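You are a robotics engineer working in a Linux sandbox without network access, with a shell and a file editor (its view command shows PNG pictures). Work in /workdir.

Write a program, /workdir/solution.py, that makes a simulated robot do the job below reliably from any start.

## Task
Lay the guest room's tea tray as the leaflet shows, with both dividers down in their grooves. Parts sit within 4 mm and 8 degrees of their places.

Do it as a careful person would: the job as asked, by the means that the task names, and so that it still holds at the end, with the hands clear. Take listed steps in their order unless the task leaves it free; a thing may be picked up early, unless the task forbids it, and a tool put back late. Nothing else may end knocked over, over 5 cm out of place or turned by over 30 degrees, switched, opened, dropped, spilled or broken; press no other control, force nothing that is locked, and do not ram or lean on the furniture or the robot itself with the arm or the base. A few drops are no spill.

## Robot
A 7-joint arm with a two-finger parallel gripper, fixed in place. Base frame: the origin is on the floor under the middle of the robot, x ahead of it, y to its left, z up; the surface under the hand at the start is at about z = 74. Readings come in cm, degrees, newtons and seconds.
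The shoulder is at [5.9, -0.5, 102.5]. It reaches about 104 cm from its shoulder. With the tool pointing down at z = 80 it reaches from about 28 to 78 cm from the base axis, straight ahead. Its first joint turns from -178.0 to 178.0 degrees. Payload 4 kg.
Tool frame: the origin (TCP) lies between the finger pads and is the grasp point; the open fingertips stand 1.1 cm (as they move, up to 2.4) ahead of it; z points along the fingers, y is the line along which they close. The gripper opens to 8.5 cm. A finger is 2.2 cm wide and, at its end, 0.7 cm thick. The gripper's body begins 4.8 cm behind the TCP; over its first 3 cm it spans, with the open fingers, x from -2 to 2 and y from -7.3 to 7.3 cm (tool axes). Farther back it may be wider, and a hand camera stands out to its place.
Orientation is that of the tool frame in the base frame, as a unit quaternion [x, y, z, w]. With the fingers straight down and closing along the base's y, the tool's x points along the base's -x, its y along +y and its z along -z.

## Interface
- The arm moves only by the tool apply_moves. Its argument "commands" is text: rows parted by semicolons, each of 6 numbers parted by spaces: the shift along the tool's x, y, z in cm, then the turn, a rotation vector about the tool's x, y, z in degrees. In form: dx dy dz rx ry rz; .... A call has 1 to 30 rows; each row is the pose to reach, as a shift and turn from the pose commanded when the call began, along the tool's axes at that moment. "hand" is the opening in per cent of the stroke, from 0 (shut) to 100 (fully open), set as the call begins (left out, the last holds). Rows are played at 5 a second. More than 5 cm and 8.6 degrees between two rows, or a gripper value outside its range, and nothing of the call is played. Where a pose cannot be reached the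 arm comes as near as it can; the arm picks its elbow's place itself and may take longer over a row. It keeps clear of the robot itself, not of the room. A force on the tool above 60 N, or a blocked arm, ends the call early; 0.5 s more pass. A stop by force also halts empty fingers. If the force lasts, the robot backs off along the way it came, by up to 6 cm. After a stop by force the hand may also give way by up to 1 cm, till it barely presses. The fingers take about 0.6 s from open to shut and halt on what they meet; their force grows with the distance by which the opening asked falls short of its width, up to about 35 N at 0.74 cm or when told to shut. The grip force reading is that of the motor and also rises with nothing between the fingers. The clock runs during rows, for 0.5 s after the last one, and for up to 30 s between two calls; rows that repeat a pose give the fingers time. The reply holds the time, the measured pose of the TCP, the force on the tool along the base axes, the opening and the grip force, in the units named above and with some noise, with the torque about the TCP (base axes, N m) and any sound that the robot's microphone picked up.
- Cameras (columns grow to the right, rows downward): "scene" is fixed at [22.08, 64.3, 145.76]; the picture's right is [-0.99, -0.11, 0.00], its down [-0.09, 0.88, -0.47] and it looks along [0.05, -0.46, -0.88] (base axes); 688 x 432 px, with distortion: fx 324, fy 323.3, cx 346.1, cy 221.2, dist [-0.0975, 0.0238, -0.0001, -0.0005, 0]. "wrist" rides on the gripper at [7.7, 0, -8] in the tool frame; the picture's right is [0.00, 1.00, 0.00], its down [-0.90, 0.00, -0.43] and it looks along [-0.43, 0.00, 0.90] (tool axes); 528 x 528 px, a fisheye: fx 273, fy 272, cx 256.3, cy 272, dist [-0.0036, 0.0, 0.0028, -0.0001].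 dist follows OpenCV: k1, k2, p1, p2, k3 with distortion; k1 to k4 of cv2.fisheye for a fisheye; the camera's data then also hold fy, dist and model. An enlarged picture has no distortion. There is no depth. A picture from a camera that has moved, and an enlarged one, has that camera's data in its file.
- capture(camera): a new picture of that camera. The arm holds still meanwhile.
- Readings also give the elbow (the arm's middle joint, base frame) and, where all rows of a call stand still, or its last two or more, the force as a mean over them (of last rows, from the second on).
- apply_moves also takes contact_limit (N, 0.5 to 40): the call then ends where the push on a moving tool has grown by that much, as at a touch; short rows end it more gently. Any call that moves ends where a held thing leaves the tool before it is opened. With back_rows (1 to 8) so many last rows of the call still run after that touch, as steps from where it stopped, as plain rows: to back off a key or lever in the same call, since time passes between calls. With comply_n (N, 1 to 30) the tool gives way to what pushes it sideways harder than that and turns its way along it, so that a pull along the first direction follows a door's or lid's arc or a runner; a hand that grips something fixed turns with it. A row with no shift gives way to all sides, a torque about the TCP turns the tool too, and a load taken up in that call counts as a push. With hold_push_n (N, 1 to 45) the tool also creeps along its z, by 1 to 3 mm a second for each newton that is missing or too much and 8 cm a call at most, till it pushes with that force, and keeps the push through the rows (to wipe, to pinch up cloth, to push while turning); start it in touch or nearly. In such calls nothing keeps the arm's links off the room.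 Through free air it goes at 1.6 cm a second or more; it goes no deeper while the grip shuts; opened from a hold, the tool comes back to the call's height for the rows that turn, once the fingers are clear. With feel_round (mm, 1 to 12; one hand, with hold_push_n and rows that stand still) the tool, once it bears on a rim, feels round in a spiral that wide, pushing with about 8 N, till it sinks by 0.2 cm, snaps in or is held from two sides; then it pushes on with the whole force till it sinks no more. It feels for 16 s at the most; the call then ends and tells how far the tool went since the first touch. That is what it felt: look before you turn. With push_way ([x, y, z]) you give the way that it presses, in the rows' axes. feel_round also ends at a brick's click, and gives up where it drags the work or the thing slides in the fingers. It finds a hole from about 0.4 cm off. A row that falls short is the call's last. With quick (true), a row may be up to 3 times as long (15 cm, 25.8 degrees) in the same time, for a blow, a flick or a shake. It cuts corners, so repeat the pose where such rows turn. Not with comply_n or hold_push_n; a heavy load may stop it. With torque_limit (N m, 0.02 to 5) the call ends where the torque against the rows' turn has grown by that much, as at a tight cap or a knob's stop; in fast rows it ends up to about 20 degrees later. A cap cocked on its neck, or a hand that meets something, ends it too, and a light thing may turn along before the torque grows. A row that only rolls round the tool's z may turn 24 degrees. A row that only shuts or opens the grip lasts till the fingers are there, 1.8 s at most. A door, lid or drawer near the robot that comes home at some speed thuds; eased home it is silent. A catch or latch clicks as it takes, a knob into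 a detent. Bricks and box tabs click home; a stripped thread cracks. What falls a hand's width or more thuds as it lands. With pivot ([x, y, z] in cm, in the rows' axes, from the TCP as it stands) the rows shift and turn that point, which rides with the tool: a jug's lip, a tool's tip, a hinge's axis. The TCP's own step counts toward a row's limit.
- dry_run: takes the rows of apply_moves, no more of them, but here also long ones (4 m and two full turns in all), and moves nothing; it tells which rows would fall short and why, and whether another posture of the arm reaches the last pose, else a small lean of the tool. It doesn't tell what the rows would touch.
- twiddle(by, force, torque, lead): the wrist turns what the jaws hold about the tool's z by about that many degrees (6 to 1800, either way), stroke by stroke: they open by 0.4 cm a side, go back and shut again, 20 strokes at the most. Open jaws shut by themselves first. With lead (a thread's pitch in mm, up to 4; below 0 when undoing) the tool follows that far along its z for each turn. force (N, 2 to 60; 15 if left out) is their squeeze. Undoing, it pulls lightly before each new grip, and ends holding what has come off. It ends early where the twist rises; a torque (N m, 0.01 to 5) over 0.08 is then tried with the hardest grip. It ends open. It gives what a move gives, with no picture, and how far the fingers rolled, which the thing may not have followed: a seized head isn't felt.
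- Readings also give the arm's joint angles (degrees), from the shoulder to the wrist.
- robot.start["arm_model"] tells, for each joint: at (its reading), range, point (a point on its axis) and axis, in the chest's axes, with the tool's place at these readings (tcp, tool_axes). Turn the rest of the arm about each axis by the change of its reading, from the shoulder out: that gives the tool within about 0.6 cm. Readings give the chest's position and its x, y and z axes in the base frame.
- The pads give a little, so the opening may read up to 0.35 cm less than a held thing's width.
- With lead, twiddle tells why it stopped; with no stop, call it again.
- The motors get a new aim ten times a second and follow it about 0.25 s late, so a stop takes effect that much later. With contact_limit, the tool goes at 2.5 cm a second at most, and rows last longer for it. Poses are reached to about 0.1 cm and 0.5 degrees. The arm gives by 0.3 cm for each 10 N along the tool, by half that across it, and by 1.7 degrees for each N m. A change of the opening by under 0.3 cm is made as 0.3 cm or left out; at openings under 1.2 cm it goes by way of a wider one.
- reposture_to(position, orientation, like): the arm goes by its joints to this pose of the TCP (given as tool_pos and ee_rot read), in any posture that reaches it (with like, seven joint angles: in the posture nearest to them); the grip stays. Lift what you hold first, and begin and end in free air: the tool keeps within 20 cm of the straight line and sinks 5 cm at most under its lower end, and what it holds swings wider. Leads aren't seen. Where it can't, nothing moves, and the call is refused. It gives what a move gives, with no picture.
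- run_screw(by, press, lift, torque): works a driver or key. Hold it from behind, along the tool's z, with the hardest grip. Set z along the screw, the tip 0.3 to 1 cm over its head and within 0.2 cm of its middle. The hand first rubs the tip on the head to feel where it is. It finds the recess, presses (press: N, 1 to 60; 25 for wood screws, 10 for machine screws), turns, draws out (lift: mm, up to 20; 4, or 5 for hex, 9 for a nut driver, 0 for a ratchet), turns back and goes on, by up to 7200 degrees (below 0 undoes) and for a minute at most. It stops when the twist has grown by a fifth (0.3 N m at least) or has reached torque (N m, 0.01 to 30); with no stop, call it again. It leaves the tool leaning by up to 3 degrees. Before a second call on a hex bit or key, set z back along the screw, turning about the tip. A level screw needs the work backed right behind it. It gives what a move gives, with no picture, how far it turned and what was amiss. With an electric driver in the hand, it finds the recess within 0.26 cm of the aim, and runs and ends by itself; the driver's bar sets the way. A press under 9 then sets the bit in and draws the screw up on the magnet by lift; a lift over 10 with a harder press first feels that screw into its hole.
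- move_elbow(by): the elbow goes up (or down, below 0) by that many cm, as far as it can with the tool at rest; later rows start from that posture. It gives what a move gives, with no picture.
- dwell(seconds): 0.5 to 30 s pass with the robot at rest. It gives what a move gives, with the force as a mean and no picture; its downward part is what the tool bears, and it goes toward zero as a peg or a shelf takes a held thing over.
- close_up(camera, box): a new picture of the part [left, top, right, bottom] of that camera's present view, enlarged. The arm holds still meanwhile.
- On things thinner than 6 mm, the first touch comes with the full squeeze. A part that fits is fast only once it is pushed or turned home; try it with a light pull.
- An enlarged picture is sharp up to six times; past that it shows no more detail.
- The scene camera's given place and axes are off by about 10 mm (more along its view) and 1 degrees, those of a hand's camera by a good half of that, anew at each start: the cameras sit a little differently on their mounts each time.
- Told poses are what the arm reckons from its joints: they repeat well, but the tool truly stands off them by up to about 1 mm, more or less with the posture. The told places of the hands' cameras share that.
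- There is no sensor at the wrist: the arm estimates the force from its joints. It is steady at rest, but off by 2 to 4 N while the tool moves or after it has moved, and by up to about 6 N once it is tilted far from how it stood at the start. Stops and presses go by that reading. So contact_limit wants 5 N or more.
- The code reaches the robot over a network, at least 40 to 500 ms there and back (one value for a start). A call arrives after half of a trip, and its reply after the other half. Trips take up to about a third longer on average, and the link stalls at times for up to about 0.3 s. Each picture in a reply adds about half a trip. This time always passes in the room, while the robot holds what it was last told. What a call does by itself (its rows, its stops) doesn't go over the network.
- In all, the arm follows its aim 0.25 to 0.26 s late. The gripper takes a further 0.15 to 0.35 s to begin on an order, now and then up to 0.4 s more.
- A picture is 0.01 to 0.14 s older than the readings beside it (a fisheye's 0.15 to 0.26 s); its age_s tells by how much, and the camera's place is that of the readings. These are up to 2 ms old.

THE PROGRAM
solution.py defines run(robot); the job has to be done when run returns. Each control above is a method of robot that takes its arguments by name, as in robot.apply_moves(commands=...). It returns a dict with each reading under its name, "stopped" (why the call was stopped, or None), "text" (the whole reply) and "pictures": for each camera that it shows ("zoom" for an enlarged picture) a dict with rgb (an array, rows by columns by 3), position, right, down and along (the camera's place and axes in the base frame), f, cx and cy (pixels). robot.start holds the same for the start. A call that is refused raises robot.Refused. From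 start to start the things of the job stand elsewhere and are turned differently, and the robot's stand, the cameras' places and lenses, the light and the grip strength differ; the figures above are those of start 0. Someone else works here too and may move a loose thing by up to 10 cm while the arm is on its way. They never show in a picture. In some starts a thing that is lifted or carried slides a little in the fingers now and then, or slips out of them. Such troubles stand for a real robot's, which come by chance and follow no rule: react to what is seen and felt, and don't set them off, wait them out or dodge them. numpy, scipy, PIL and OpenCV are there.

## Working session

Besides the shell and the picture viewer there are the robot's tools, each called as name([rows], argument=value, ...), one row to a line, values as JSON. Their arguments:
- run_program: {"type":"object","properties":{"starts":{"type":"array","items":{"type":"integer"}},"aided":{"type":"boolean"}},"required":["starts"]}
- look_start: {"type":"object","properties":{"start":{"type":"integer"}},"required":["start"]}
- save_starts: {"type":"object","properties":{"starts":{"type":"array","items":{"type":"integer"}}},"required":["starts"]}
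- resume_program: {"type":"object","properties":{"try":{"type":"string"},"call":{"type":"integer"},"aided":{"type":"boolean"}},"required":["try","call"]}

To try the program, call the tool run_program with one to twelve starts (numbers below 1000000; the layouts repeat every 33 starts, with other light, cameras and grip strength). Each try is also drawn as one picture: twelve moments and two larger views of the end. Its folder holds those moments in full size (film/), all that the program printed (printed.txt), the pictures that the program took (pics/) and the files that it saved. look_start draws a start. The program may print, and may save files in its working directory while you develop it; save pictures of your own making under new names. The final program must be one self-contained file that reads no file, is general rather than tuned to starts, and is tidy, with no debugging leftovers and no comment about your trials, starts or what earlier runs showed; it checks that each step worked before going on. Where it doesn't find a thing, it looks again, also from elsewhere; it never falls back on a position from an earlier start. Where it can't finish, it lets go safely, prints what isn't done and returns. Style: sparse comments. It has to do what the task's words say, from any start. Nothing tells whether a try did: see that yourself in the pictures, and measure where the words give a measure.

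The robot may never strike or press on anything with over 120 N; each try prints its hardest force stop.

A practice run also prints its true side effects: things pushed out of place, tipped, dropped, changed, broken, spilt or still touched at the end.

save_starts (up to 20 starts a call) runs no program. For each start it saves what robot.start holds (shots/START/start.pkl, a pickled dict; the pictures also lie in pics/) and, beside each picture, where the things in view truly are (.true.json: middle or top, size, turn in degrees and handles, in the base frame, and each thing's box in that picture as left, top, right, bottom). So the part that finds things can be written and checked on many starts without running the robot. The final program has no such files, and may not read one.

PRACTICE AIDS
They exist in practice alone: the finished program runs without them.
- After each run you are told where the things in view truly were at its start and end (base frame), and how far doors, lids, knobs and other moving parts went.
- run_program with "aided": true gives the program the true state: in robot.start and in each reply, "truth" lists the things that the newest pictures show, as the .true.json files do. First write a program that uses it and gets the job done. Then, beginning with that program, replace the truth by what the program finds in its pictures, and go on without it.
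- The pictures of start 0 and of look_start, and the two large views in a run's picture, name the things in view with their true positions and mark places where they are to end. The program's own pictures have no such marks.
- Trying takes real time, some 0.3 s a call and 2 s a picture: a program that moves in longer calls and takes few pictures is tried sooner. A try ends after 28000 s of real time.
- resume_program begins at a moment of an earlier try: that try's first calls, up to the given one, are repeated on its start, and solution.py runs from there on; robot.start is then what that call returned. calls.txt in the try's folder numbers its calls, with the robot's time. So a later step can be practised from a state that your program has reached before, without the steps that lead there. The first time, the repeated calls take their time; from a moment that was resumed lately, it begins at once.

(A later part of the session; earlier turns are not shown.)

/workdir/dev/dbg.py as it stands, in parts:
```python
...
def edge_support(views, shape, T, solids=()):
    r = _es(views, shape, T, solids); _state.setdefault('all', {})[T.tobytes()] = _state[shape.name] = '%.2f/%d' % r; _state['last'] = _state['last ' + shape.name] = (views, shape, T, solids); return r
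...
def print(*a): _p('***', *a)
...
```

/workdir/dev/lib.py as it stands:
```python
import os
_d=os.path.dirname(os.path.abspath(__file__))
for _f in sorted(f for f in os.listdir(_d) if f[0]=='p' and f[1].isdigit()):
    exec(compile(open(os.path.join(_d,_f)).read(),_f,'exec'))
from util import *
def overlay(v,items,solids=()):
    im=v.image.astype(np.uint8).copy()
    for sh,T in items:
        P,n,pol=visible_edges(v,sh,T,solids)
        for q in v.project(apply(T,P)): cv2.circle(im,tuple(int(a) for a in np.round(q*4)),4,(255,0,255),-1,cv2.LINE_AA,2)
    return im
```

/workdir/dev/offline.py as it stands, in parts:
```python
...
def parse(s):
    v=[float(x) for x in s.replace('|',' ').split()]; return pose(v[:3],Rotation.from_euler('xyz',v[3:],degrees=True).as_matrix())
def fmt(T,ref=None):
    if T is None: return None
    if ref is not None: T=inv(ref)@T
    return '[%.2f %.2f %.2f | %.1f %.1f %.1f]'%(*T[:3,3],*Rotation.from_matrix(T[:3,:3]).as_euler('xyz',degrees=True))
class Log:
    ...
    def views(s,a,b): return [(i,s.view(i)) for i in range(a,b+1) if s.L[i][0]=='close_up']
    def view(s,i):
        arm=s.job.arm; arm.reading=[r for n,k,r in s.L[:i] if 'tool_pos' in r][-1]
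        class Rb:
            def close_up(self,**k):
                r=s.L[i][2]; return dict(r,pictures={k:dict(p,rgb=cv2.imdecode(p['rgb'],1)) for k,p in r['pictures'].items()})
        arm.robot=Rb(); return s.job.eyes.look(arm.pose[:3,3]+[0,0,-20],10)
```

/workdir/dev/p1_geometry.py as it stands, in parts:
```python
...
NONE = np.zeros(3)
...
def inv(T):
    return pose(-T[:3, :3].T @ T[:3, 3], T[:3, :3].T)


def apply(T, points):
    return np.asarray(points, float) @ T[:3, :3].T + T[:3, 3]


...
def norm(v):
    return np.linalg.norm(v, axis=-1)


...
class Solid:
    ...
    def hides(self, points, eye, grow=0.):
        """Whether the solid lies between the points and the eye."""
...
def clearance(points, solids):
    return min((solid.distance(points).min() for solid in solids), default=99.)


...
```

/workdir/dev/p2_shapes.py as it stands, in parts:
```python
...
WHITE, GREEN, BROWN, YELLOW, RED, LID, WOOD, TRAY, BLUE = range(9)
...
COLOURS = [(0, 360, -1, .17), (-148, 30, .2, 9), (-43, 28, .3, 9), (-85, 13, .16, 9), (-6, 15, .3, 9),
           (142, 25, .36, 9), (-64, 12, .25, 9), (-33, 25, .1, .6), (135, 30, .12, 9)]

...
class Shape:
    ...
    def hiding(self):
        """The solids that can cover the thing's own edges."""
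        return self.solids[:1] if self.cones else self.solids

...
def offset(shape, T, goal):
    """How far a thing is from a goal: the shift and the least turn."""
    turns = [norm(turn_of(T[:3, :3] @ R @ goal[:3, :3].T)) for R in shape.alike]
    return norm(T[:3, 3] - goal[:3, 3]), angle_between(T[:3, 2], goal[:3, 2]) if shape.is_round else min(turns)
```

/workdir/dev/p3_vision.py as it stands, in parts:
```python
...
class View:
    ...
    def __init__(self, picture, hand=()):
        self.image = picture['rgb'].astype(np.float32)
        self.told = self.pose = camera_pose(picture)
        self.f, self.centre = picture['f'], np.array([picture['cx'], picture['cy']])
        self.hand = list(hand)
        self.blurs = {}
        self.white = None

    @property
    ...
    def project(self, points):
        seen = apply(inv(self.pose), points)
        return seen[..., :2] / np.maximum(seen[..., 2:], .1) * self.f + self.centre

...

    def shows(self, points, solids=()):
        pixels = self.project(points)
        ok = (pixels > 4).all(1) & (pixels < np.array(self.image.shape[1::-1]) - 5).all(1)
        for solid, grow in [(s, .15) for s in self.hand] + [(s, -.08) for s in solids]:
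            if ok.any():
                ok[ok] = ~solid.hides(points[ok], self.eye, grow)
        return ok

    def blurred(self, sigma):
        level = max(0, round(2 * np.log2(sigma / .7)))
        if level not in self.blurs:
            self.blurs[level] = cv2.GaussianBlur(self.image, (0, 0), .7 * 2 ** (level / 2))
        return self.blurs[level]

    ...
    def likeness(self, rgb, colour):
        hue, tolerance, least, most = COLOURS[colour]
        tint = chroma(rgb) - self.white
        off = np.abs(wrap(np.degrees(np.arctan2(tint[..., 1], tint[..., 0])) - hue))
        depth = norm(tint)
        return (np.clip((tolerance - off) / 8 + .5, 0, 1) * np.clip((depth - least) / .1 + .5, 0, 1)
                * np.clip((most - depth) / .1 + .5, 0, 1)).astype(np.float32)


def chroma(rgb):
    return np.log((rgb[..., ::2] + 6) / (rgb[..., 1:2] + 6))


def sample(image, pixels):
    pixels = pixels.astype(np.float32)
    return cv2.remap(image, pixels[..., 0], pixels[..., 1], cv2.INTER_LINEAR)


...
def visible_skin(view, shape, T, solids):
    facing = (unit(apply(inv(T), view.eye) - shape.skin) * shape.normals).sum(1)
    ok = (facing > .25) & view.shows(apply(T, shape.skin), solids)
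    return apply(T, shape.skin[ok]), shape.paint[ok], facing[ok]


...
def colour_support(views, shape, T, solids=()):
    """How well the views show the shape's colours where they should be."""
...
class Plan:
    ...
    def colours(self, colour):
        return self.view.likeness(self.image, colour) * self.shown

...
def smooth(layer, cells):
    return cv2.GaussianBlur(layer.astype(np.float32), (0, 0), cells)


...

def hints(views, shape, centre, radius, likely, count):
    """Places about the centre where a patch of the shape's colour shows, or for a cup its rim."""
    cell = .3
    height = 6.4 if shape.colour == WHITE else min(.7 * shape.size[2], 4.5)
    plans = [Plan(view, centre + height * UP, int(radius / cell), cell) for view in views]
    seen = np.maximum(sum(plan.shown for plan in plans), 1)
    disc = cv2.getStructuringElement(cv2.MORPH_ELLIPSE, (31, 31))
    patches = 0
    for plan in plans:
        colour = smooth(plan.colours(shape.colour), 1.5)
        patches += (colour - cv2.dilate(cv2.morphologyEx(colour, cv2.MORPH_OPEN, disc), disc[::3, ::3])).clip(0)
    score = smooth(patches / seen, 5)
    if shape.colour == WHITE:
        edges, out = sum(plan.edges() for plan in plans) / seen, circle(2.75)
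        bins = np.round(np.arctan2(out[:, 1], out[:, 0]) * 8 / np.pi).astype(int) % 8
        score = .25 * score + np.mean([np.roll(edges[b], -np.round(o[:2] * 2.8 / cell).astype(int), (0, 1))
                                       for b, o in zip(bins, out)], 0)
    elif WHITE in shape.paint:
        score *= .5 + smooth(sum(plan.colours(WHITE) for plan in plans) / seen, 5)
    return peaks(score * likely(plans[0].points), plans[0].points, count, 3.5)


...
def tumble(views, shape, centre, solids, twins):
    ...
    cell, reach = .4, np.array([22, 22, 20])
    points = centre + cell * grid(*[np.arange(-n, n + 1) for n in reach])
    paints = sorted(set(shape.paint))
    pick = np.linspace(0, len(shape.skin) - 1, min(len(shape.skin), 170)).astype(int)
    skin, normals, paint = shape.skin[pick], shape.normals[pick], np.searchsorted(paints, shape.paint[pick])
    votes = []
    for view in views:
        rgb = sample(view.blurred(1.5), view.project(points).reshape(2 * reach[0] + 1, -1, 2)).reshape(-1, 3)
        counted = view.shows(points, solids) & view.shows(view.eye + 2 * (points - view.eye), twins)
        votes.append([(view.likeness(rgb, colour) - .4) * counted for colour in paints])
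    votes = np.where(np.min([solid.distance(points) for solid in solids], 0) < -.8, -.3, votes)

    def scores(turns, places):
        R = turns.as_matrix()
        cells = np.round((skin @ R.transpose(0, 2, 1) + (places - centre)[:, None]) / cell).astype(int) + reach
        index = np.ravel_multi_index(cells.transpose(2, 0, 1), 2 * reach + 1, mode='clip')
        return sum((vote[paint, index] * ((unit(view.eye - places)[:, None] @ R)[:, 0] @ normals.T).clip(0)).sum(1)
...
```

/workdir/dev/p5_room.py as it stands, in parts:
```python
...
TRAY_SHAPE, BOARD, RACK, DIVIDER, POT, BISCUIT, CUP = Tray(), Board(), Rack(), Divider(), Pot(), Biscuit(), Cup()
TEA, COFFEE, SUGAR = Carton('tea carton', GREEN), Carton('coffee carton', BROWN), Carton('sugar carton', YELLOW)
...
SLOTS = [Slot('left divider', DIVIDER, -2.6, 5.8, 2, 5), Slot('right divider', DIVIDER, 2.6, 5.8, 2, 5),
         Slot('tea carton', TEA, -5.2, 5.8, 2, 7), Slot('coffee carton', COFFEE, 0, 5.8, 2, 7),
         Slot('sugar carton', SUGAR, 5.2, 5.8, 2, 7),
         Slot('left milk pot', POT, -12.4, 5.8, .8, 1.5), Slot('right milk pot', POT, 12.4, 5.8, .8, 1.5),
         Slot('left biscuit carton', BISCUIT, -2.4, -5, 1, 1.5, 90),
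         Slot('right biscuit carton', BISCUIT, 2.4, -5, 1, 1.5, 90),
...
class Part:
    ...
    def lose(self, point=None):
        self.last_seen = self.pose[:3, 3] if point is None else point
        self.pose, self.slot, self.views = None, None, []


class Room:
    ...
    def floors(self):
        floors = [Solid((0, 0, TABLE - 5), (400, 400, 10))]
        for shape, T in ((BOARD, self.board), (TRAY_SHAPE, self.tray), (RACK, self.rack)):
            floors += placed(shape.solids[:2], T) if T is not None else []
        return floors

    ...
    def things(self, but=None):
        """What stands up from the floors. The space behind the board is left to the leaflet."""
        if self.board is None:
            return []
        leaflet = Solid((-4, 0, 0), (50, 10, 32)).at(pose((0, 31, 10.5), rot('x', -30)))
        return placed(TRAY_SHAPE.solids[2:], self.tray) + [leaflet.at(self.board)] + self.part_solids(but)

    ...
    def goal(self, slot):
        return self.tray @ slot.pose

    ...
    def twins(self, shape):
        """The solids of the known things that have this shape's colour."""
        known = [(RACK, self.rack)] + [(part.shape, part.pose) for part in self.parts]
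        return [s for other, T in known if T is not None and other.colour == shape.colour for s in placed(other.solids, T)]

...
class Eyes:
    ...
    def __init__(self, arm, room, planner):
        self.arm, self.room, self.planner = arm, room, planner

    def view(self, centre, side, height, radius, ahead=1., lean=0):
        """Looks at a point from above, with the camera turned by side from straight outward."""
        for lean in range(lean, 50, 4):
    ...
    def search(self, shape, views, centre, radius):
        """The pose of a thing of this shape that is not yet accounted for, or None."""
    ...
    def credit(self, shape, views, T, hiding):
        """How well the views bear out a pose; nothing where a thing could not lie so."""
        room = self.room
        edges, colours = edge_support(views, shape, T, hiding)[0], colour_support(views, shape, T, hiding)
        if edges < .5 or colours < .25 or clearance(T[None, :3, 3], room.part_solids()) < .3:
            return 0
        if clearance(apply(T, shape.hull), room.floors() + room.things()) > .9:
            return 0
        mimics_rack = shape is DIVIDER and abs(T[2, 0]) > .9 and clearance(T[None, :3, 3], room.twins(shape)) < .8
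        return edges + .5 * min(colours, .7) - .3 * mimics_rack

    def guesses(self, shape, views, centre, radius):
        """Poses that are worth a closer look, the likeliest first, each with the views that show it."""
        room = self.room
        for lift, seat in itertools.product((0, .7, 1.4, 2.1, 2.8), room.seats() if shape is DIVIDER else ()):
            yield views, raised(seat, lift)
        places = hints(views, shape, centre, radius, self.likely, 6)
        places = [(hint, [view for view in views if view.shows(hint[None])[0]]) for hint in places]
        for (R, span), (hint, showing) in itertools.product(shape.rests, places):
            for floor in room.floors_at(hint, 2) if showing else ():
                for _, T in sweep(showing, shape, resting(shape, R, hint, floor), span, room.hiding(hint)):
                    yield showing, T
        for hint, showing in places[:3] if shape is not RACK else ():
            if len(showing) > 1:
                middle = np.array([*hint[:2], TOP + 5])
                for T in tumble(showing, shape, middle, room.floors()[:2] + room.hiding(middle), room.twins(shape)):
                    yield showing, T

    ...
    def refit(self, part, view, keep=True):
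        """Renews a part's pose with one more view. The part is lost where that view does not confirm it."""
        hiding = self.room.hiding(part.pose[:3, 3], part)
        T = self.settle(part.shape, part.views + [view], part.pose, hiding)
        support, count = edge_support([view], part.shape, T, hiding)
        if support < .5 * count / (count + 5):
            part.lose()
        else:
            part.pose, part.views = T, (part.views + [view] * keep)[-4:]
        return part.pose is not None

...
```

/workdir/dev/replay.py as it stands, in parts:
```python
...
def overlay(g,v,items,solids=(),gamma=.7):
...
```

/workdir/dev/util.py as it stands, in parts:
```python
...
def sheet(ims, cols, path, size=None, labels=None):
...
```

View /tmp/a.png

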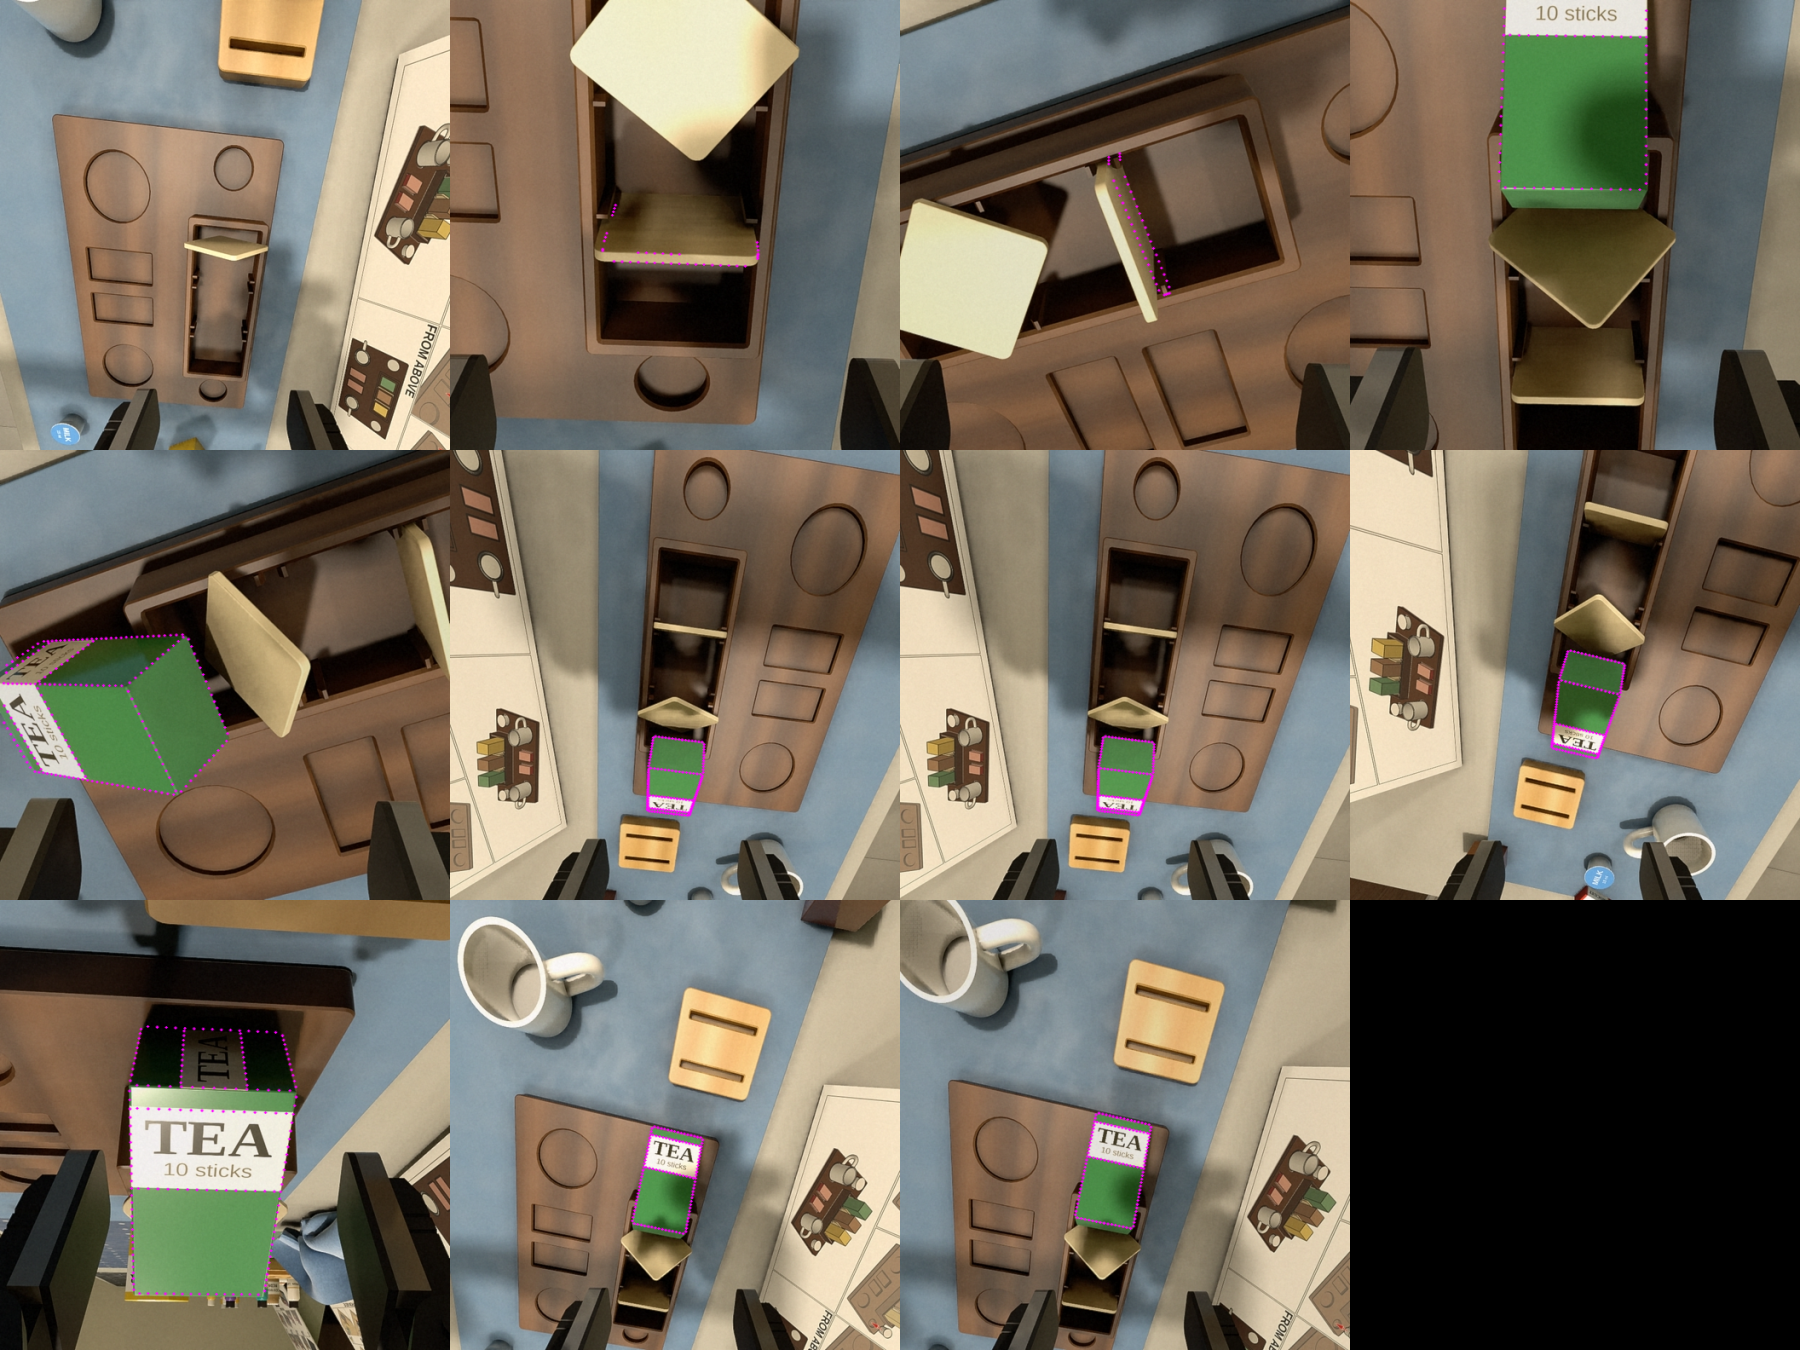

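```bash
cd /workdir; cat > /tmp/t7.py <<'E'
import sys; sys.path.insert(0,'/workdir/dev')
from offline import *
g=Log('009_start7'); r=g.room; e=g.job.eyes
r.parts[0].pose=None
r.parts[1].pose=r.goal(SLOTS[1])
r.parts[2].pose=r.tray@parse('-10.66 5.63 5.42 | -179.7 -55.9 179.7')
c=apply(r.tray,(-2.6,5.8,0))
ims=[]
for sel in ([133,135,143],[135,143],[131,133,135],[105,107]):
  if sel[0]==105: r.parts[2].pose=None
  vs=[g.view(i) for i in sel]
  print('hints',[np.round(apply(inv(r.tray),h),1) for h in hints(vs,DIVIDER,c,17,e.likely,6)])
  t=time.time(); T=e.search(DIVIDER,vs,c,17); print(len(vs),fmt(T,r.tray),T is not None and e.credit(DIVIDER,vs,T,r.hiding(T[:3,3])),time.time()-t)
  ims+=[overlay(v,[(DIVIDER,T)] if T is not None else [],r.hiding(c)) for v in vs]
  ims+=[np.dstack([(255*v.likeness(v.blurred(1),WOOD)).astype(np.uint8)]*3) for v in vs]
sheet(ims,6,'/tmp/a.png',320)
E
python3 /tmp/t7.py | cut -c1-250
```

```text
hints [array([-22.8,   9.4,   3.5]), array([-17.5,   7.9,   3.5]), array([-20.6,   6.4,   3.5]), array([-24.2,   6.2,   3.5]), array([-19.6,  10.9,   3.5]), array([-17.2,   4.3,   3.5])]
3 [-20.39 7.47 4.02 | 1.2 -2.7 -179.3] 1.0675020769166665 8.832431077957153
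hints [array([-22.8,   9.4,   3.5]), array([-17.5,   7.9,   3.5]), array([-20.6,   6.4,   3.5]), array([-24.2,   6.2,   3.5]), array([-19.6,  10.9,   3.5]), array([-17.2,   4.3,   3.5])]
2 [-20.39 7.47 4.02 | 1.2 -2.7 -179.3] 1.0675020769166665 8.384174108505249
hints [array([-17.5,   7.5,   3.5]), array([-21.1,   7.7,   3.5]), array([-24.7,   7.5,   3.5]), array([-20.9,  11.3,   3.5]), array([-19.6,   4.5,   3.5]), array([-23.2,   4.3,   3.5])]
3 [-20.25 7.59 4.12 | 4.1 -1.7 -177.0] 1.0728084842921324 2.2181789875030518
hints [array([3.3, 5.8, 3.5]), array([3.1, 2.2, 3.5]), array([1.8, 9. , 3.5]), array([0.2, 4.3, 3.5]), array([5.5, 8.8, 3.5]), array([6.3, 3.7, 3.5])]
2 [3.16 6.05 3.38 | 177.4 -1.9 -178.8] 1.0976832612167606 6.9607093334198
```

View /tmp/a.png

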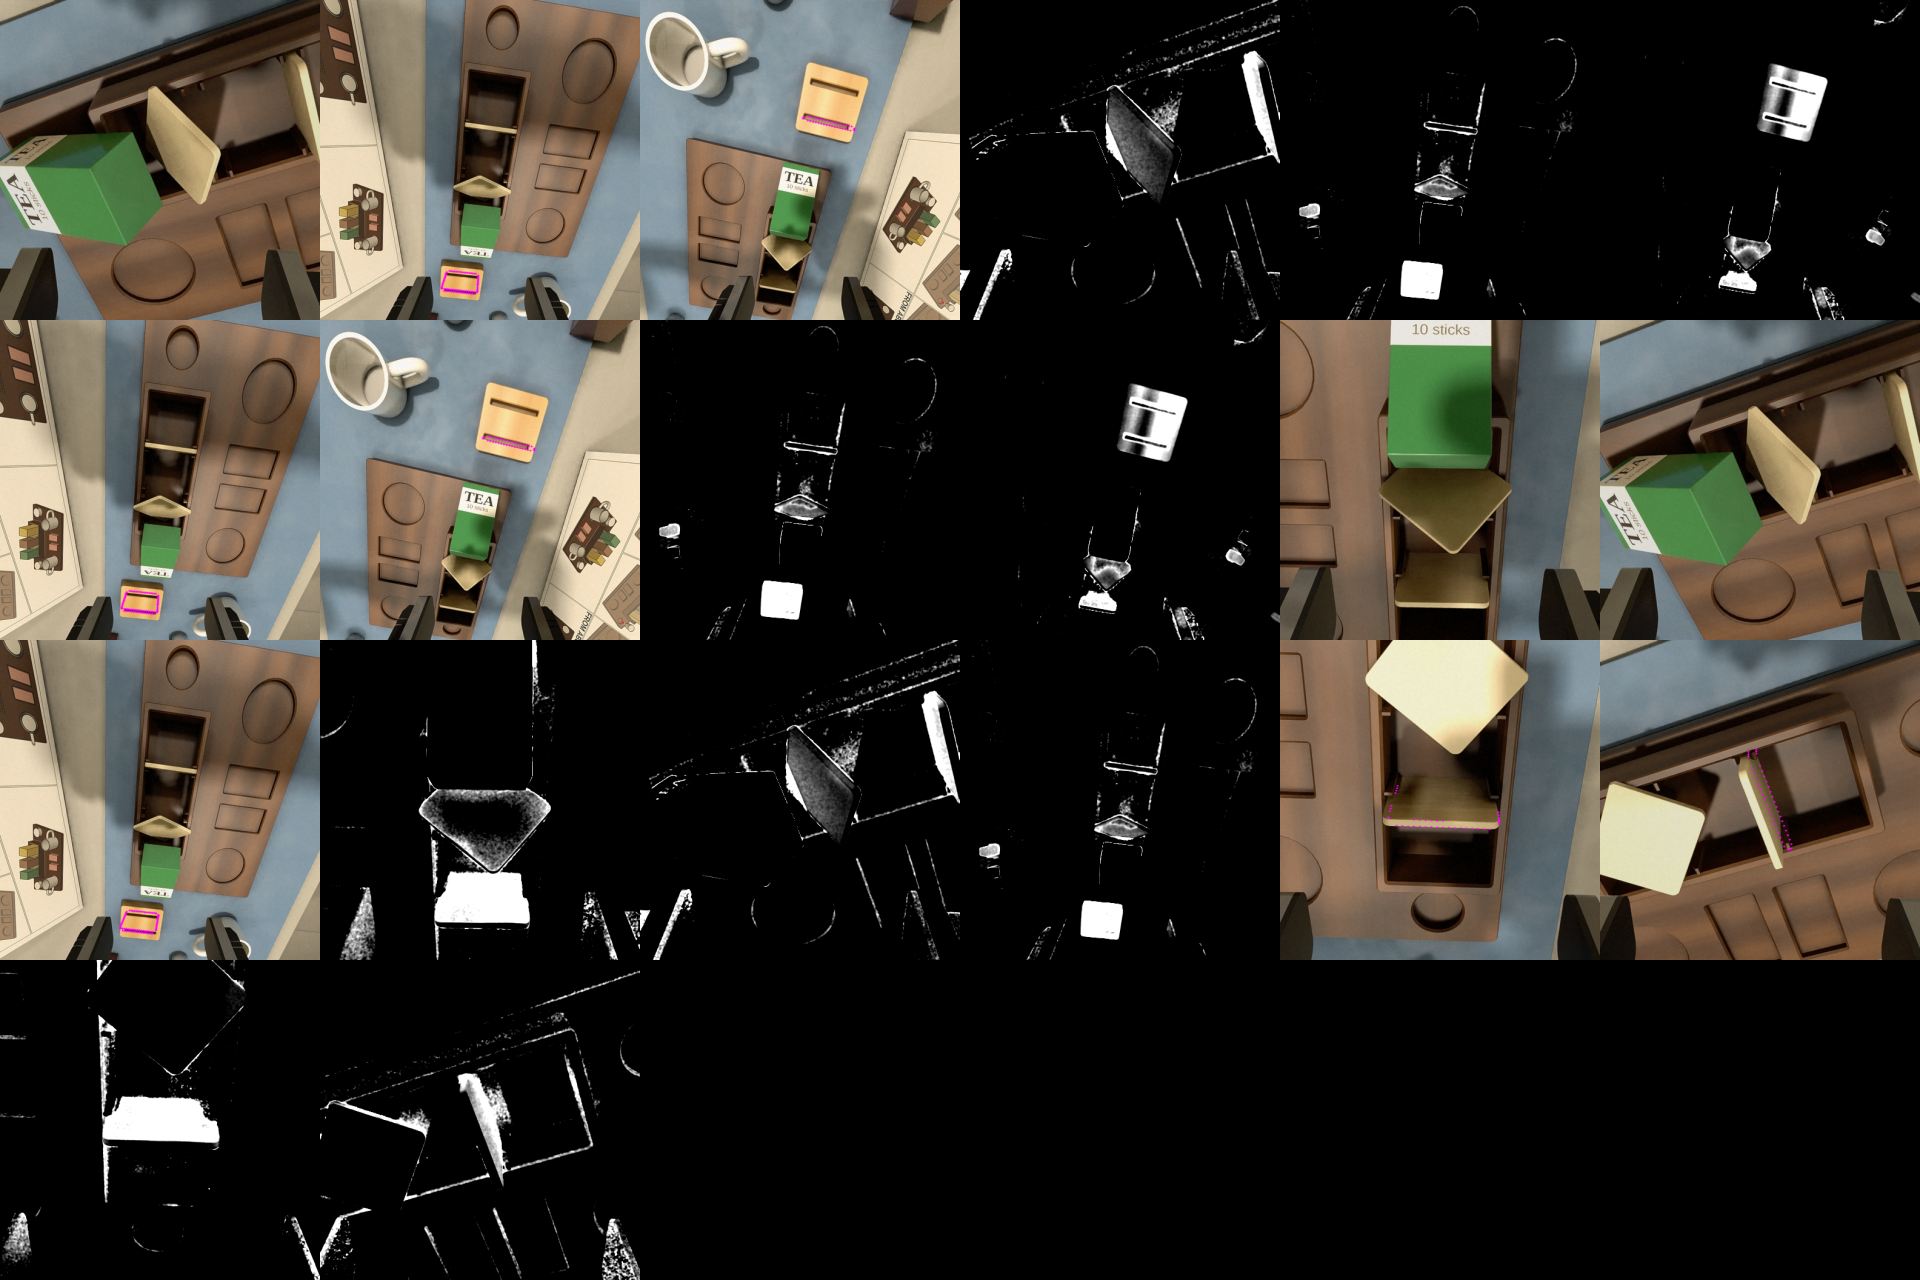

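```bash
cd /workdir; cat > /tmp/t8.py <<'E'
import sys; sys.path.insert(0,'/workdir/dev')
from offline import *
import glob
def hs(v,P):
    rgb=sample(v.blurred(1),v.project(P)[None])[0]; t=chroma(rgb)-v.white
    return np.degrees(np.arctan2(t[:,1],t[:,0])),norm(t),rgb.max(1)
for run in ['009_start%d'%k for k in (0,1,2,3,5,6,7,9,10)]:
    g=Log(run); r=g.room
    out={'div':[],'rack':[],'tray':[],'sugar':[]}
    for i,v in g.views(1,22):
        for name,sh,T,but in [('div',DIVIDER,r.parts[0].pose,r.parts[0]),('div',DIVIDER,r.parts[1].pose,r.parts[1]),('rack',RACK,r.rack,None),('tray',TRAY_SHAPE,r.tray,None),('sugar',SUGAR,r.parts[4].pose,r.parts[4])]:
            P,paint,f=visible_skin(v,sh,T,r.hiding(T[:3,3],but)); P=P[(paint==sh.colour)&(f>.4)]
            if len(P)>5: out[name].append(np.stack(hs(v,P),1))
    print(run, *['%s h%s s%s v%s |'%(k,np.percentile(np.vstack(a)[:,0],(10,50,90)).round().astype(int),np.percentile(np.vstack(a)[:,1],(10,50,90)).round(2),np.percentile(np.vstack(a)[:,2],(10,90)).astype(int)) for k,a in out.items()])
    if run=='009_start7':
        for i in (29,42,105,107,131,133,135,143):
            v=g.view(i); P=apply(r.tray,np.array([(-3,5.8,5.7)])+np.random.normal(size=(50,3))*.3); print('   wedged',i,[np.median(a).round(2) for a in hs(v,P)])
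E
python3 /tmp/t8.py | cut -c1-350
```

```text
009_start0 div h[-74 -64 -61] s[0.12 0.31 0.51] v[107 217] | rack h[-67 -62 -55] s[0.26 0.4  0.6 ] v[ 95 221] | tray h[-38 -29 -21] s[0.15 0.21 0.31] v[ 92 164] | sugar h[-98 -82 -80] s[0.19 0.67 1.43] v[ 90 252] |Traceback (most recent call last):
  File "/tmp/t8.py", line 8, in <module>
    g=Log(run); r=g.room
  File "/workdir/dev/offline.py", line 15, in __init__
    for p,l in zip(r.parts,[l for l in s.tr if 'search' in l][1:12]): p.pose=r.tray@parse(re.findall(r'\[(.*?)\]',l)[0])
                                                                                          ~~~~~~~~~~~~~~~~~~~~~~~~~~^^^
IndexError: list index out of range
```

```bash
cd /workdir; grep search runs/009_start1/trace.txt | head -16; python3 - <<'E'
s=open('/workdir/dev/offline.py').read()
s=s.replace("""        for p,l in zip(r.parts,[l for l in s.tr if 'search' in l][1:12]): p.pose=r.tray@parse(re.findall(r'\\[(.*?)\\]',l)[0])
""","""        for l in s.tr:
            if 'setup' in l: break
            if 'search' in l and '[' in l and 'rack' not in l:
                p=next(p for p in r.parts if p.pose is None and p.shape.name in l); p.pose=r.tray@parse(re.findall(r'\\[(.*?)\\]',l)[0])
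""")
open('/workdir/dev/offline.py','w').write(s)
E
python3 /tmp/t8.py | cut -c1-350
```

```text
 17    28  search rack [-22.48 7.51 0.00 | -0.0 0.0 -180.0] 0.89 0.86 0.3s
 17    28  search divider [-24.28 7.51 3.09 | -0.0 -0.0 180.0] 0.92 0.66 0.1s
 17    28  search divider [-20.75 7.52 3.03 | 0.3 -1.4 179.8] 0.92 0.59 0.1s
 17    28  search tea carton [32.30 -4.58 4.41 | -0.0 0.0 113.3] 0.87 0.95 0.3s
 17    28  search coffee carton [-27.09 -15.05 4.40 | -0.0 -0.0 128.9] 0.91 0.73 0.4s
 17    28  search sugar carton None False 3.5s
 17    28  search milk pot [-19.66 13.78 1.26 | 0.0 -0.0 45.0] 0.87 0.92 0.5s
 17    28  search milk pot [22.83 -16.26 1.26 | -0.0 -0.0 44.9] 0.85 0.88 0.5s
 17    28  search biscuit carton [-4.50 -18.36 0.91 | -0.0 0.0 -139.7] 0.92 0.85 0.5s
 17    28  search biscuit carton [33.06 -13.49 0.91 | -0.0 0.0 -125.4] 0.93 0.86 0.9s
 17    28  search cup [23.58 8.33 3.21 | 0.0 0.0 -29.8] 0.94 0.99 0.5s
 17    28  search cup [-26.27 -2.94 3.20 | 0.0 -0.0 -13.3] 0.89 0.93 0.6s
 23    49  search sugar carton [34.97 1.60 4.41 | -0.0 0.0 -172.3] 0.96 0.26 0.8s
222   435  search cup [22.50 -0.05 3.21 | 0.0 0.0 -46.4] 0.88 1.00 0.3s
009_start0 div h[-74 -64 -61] s[0.12 0.31 0.51] v[107 217] | rack h[-67 -62 -55] s[0.26 0.4  0.6 ] v[ 95 221] | tray h[-38 -29 -21] s[0.15 0.21 0.31] v[ 92 164] | sugar h[-98 -82 -80] s[0.19 0.67 1.43] v[ 90 252] |
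009_start1 div h[-69 -63 132] s[0.07 0.31 0.49] v[126 234] | rack h[-73 -64 -60] s[0.19 0.37 0.48] v[122 244] | tray h[-38 -30 -23] s[0.13 0.19 0.31] v[103 184] | sugar h[-124 -101  -82] s[0.12 0.23 0.48] v[188 254] |
009_start2 div h[-100  -65  -62] s[0.09 0.34 0.65] v[106 239] | rack h[-70 -62 -55] s[0.24 0.39 0.72] v[ 99 244] | tray h[-40 -31 -23] s[0.15 0.22 0.38] v[ 78 177] | sugar h[-92 -88 -81] s[0.38 0.7  1.16] v[121 254] |
009_start3 div h[-73 -64 -61] s[0.08 0.31 0.75] v[ 93 236] | rack h[-68 -62 -54] s[0.24 0.38 0.68] v[ 88 228] | tray h[-41 -31 -23] s[0.15 0.21 0.34] v[ 89 174] | sugar h[-94 -81 -78] s[0.09 0.77 1.38] v[ 69 254] |
009_start5 div h[-65 -62 -48] s[0.06 0.26 0.4 ] v[123 248] | rack h[-65 -62 -56] s[0.23 0.36 0.53] v[142 242] | tray h[-35 -26 -18] s[0.13 0.18 0.29] v[114 186] | sugar h[-84 -78  80] s[0.03 0.65 1.26] v[ 74 239] |
009_start6 div h[-64 -61 -48] s[0.08 0.29 0.49] v[119 229] | rack h[-65 -61 -53] s[0.2  0.37 0.55] v[110 231] | tray h[-37 -27 -19] s[0.13 0.19 0.29] v[ 94 177] | sugar h[-81 -79 -72] s[0.08 0.91 1.44] v[ 77 242] |
009_start7 div h[-73 -65 -62] s[0.08 0.34 0.76] v[102 209] | rack h[-67 -63 -57] s[0.26 0.4  0.61] v[102 225] | tray h[-41 -32 -24] s[0.15 0.22 0.34] v[ 87 166] | sugar h[-96 -82 -79] s[0.22 0.69 1.49] v[ 98 239] |
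   wedged 29 [np.float64(-28.34), np.float64(0.19), np.float32(153.12)]
   wedged 42 [np.float64(-65.45), np.float64(0.19), np.float32(167.7)]
   wedged 105 [np.float64(-159.02), np.float64(0.04), np.float32(239.56)]
   wedged 107 [np.float64(-144.72), np.float64(0.06), np.float32(226.28)]
   wedged 131 [np.float64(-80.71), np.float64(0.58), np.float32(82.6)]
   wedged 133 [np.float64(-71.06), np.float64(0.22), np.float32(193.75)]
   wedged 135 [np.float64(-70.03), np.float64(0.37), np.float32(123.48)]
   wedged 143 [np.float64(-69.23), np.float64(0.24), np.float32(181.51)]
009_start9 div h[-81 -65 -62] s[0.11 0.31 0.6 ] v[106 244] | rack h[-67 -62 -56] s[0.28 0.42 0.64] v[105 219] | tray h[-41 -32 -24] s[0.16 0.22 0.36] v[ 82 155] | sugar h[-98 -81 -76] s[0.12 0.38 1.15] v[141 252] |
009_start10 div h[-69 -63 -61] s[0.17 0.34 0.56] v[ 96 220] | rack h[-68 -62 -57] s[0.29 0.44 0.83] v[ 93 209] | tray h[-42 -32 -24] s[0.16 0.23 0.38] v[ 75 151] | sugar h[-86 -81 -75] s[0.22 0.87 1.45] v[ 58 251] |
```

```bash
cd /workdir; cat > /tmp/t9.py <<'E'
import sys; sys.path.insert(0,'/workdir/dev')
from offline import *
g=Log('009_start1'); r=g.room; e=g.job.eyes
T=r.parts[4].pose; ims=[]
for i,v in g.views(12,23):
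    if v.shows(T[None,:3,3])[0]:
        c=v.project(T[:3,3]).astype(int); h=90
        a=np.pad(v.image,((h,h),(h,h),(0,0)))[c[1]:c[1]+2*h,c[0]:c[0]+2*h].astype(np.uint8)
        m=np.pad(255*v.likeness(v.blurred(1),YELLOW),h)[c[1]:c[1]+2*h,c[0]:c[0]+2*h].astype(np.uint8)
        ims+=[a,np.dstack([m]*3)]
        P,paint,f=visible_skin(v,SUGAR,T,[]); rgb=sample(v.blurred(1),v.project(P[paint==YELLOW])[None])[0]
        print(i,v.white,np.percentile(rgb,(10,50,90),axis=0).round().tolist(), edge_support([v],SUGAR,T,r.hiding(T[:3,3],r.parts[4])),colour_support([v],SUGAR,T))
sheet(ims,4,'/tmp/a.png',360)
E
python3 /tmp/t9.py
```

```text
17 [ 0.09158718 -0.11992451] [[253.0, 245.0, 148.0], [254.0, 246.0, 165.0], [255.0, 247.0, 190.0]] (np.float64(0.917424759147624), 74) 0.25376488849870454
19 [ 0.09171733 -0.11993   ] [[210.0, 184.0, 128.0], [248.0, 239.0, 166.0], [250.0, 240.0, 191.0]] (np.float64(0.9451728778389593), 119) 0.2933682439997419
```

View /tmp/a.png

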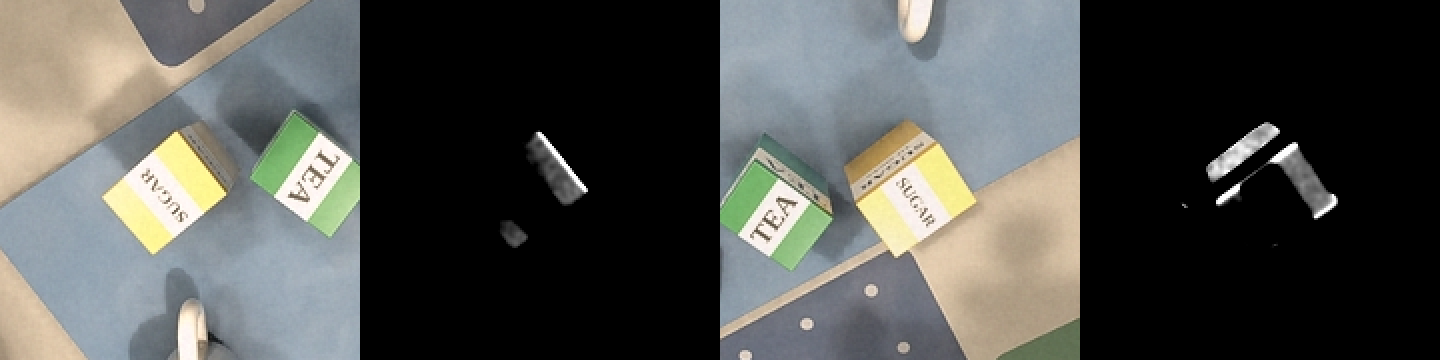

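```bash
cd /workdir; python3 - <<'E'
import re
def sub(f,a,b):
    s=open(f).read(); assert s.count(a)==1,(f,a,s.count(a)); open(f,'w').write(s.replace(a,b))
sub('dev/p2_shapes.py',"(142, 25, .36, 9), (-64, 12, .25, 9)","(142, 25, .36, 9), (-68, 16, .21, 9)")
sub('dev/p3_vision.py',"""        tint = chroma(rgb) - self.white
""","""        glare = np.clip((rgb[..., :2].min(-1) - 190) / 45, 0, 1)
        tolerance, least = tolerance + 10 * glare, least * (1 - .55 * glare)
        tint = chroma(rgb) - self.white * (1 - glare[..., None])
""")
sub('dev/p3_vision.py',"""        self.blurs = {}
        self.white = None
""","""        self.blurs, self.white = {}, None
""")
sub('dev/p3_vision.py',"""    def blurred(self, sigma):""","""    def clear_of(self, points, solids):
        \"\"\"Whether the line of sight through each point misses the solids, also behind the point.\"\"\"
        return self.shows(self.eye + 2 * (points - self.eye), solids, .3)

    def blurred(self, sigma):""")
sub('dev/p3_vision.py',"def shows(self, points, solids=()):","def shows(self, points, solids=(), grow=-.08):")
sub('dev/p3_vision.py',"""        for solid, grow in [(s, .15) for s in self.hand] + [(s, -.08) for s in solids]:
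            if ok.any():
                ok[ok] = ~solid.hides(points[ok], self.eye, grow)""","""        for solid, margin in [(s, .15) for s in self.hand] + [(s, grow) for s in solids]:
            if ok.any():
                ok[ok] = ~solid.hides(points[ok], self.eye, margin)""")
sub('dev/p3_vision.py',"view.shows(points, solids) & view.shows(view.eye + 2 * (points - view.eye), twins)","view.shows(points, solids) & view.clear_of(points, twins)")
sub('dev/p3_vision.py',"""def hints(views, shape, centre, radius, likely, count):
    \"\"\"Places about the centre where a patch of the shape's colour shows, or for a cup its rim.\"\"\"""","""def hints(views, shape, centre, radius, likely, twins):
    \"\"\"Places about the centre where a patch of the shape's colour shows, or for a cup its rim.\"\"\"""")
sub('dev/p3_vision.py',"""        colour = smooth(plan.colours(shape.colour), 1.5)
""","""        unexplained = plan.view.clear_of(plan.points.reshape(-1, 3), twins).reshape(seen.shape)
        colour = smooth(plan.colours(shape.colour) * unexplained, 1.5)
""")
sub('dev/p3_vision.py',"plans[0].points, count, 3.5)","plans[0].points, 6, 3.5)")
sub('dev/p5_room.py',"places = hints(views, shape, centre, radius, self.likely, 6)","places = hints(views, shape, centre, radius, self.likely, room.twins(shape))")
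sub('dev/p5_room.py',"""        if clearance(apply(T, shape.hull), room.floors() + room.things()) > .9:
            return 0
        mimics_rack = shape is DIVIDER and abs(T[2, 0]) > .9 and clearance(T[None, :3, 3], room.twins(shape)) < .8
        return edges + .5 * min(colours, .7) - .3 * mimics_rack
""","""        hull = apply(T, shape.hull)
        if clearance(hull, room.floors() + room.things()) > .9 or clearance(hull, room.floors()[:4]) < -.9:
            return 0
        mimics_rack = shape is DIVIDER and abs(T[2, 0]) > .9 and clearance(T[None, :3, 3], room.twins(shape)) < .8
        refuted = any(other is shape and np.dot(offset(shape, T, wrong), (12, 1)) < 15 for other, wrong in self.refuted)
        return edges + .5 * min(colours, .7) - .3 * (mimics_rack or refuted)
""")
sub('dev/p5_room.py',"""        self.arm, self.room, self.planner = arm, room, planner

    def view(""","""        self.arm, self.room, self.planner = arm, room, planner
        self.refuted = []

    def view(""")
sub('dev/p5_room.py',"""        if support < .5 * count / (count + 5):
            part.lose()""","""        if support < .5 * count / (count + 5):
            self.refuted.append((part.shape, part.pose))
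            part.lose()""")
E
sed -i 's/print(.hints.*$//' /tmp/t7.py; python3 /tmp/t7.py | cut -c1-250
cat > /tmp/reg.py <<'E'
import sys; sys.path.insert(0,'/workdir/dev')
from offline import *
import glob
for run in sys.argv[1:]:
    try: g=Log(run)
    except Exception as ex: print(run,'skip'); continue
    r=g.room; e=g.job.eyes; true=[(p.shape,p.pose) for p in r.parts]; rack=r.rack
    for p in r.parts: p.pose=None
    r.rack=None
    vs=[v for i,v in g.views(1,17)][-3:]
    t=time.time(); c=r.board[:3,3]
    r.rack=e.search(RACK,vs,c,45); out=['rack %.2f'%offset(RACK,r.rack,rack)[0] if r.rack is not None else 'RACK NONE']
    for p in r.parts:
        T=e.search(p.shape,vs,c,54)
        if T is None: out.append(p.shape.name+' NONE'); continue
        d=min([offset(p.shape,T,G) for s,G in true if s is p.shape and G is not None],default=(9,9))
        out.append('%.2f'%e.credit(p.shape,vs,T,r.hiding(T[:3,3]))+('' if d[0]<.4 and d[1]<6 else ' %s OFF %.1f %.0f'%(p.shape.name,*d)))
        p.pose=T
    print(run,*out,'%.0fs'%(time.time()-t))
E
(python3 /tmp/reg.py $(ls runs | grep 008) > /tmp/r1.txt &  python3 /tmp/reg.py $(ls runs | grep 009) > /tmp/r2.txt; wait); cat /tmp/r1.txt /tmp/r2.txt
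```

```text
3 [-4.27 5.89 5.75 | 41.6 34.7 2.4] 1.2171857162132131 5.372881889343262
2 [-4.26 5.90 5.74 | -138.4 34.9 2.3] 1.2606293754797524 4.619134426116943
3 [-20.25 7.59 4.12 | 4.1 -1.7 -177.0] 1.0728084842921324 1.8745472431182861
2 [-3.77 5.84 4.82 | 83.7 83.0 45.7] 1.1347910229707328 4.773055553436279
008_start0 rack 0.01 1.26 1.25 1.25 1.26 1.29 1.19 1.22 1.27 1.26 1.22 1.24 12s
008_start1 rack 0.03 1.25 1.22 1.23 1.20 1.28 1.14 1.06 1.14 1.28 1.06 1.18 13s
008_start10 rack 0.23 1.20 divider OFF 0.8 1 1.13 1.25 1.10 1.15 1.11 0.98 milk pot OFF 1.6 16 1.19 biscuit carton OFF 0.5 2 1.25 1.26 cup OFF 0.5 0 1.17 44s
008_start12 rack 0.04 1.27 1.22 1.22 1.22 1.25 1.21 1.19 1.19 1.28 1.22 1.22 cup OFF 0.4 1 9s
008_start13 rack 0.29 1.24 1.23 1.27 coffee carton NONE 1.22 1.26 1.15 1.17 1.25 1.15 1.19 13s
008_start2 rack 0.03 1.23 1.21 1.22 1.26 1.28 1.26 1.15 1.27 1.27 1.22 1.24 10s
008_start3 rack 0.04 1.20 1.19 1.27 1.25 sugar carton NONE 1.20 1.17 1.18 1.19 1.25 1.20 26s
008_start4 rack 0.02 1.22 1.22 1.25 1.23 0.91 sugar carton OFF 52.8 111 1.07 1.10 1.26 1.19 1.20 1.22 cup OFF 0.4 0 17s
008_start6 rack 0.05 1.25 1.24 tea carton NONE 1.16 sugar carton NONE 1.12 milk pot NONE 1.21 biscuit carton NONE 1.25 cup NONE 31s
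009_start0 rack 0.01 1.26 1.23 1.24 1.25 1.25 1.19 milk pot OFF 1.0 7 1.17 1.27 1.26 1.22 1.26 13s
009_start1 rack 0.01 1.27 1.26 1.22 1.25 1.28 1.22 1.20 1.27 1.27 1.27 1.22 11s
009_start10 rack 0.02 1.25 1.23 1.26 1.28 1.29 1.23 1.21 1.16 1.26 1.26 1.26 12s
009_start12 skip
009_start2 rack 0.04 1.26 1.21 1.26 1.25 1.28 1.20 1.26 milk pot OFF 1.0 6 1.26 1.28 1.28 1.24 8s
009_start3 rack 0.03 1.26 1.21 1.27 1.25 sugar carton NONE 1.21 1.19 1.24 1.28 1.27 1.26 17s
009_start4 skip
009_start5 rack 0.05 1.24 1.22 1.23 1.25 sugar carton NONE 1.22 milk pot OFF 0.5 3 1.13 1.20 1.27 1.21 1.23 21s
009_start6 rack 0.03 1.23 1.22 tea carton NONE 1.23 sugar carton NONE 1.21 1.20 1.19 biscuit carton NONE 1.24 cup NONE 36s
009_start7 rack 0.04 1.25 1.24 1.23 1.21 1.26 1.25 1.17 1.26 1.18 1.23 1.26 10s
009_start8 skip
009_start9 rack 0.03 1.24 1.24 1.26 1.16 1.27 1.24 1.18 1.22 1.26 1.21 1.24 cup OFF 0.0 105 10s
```

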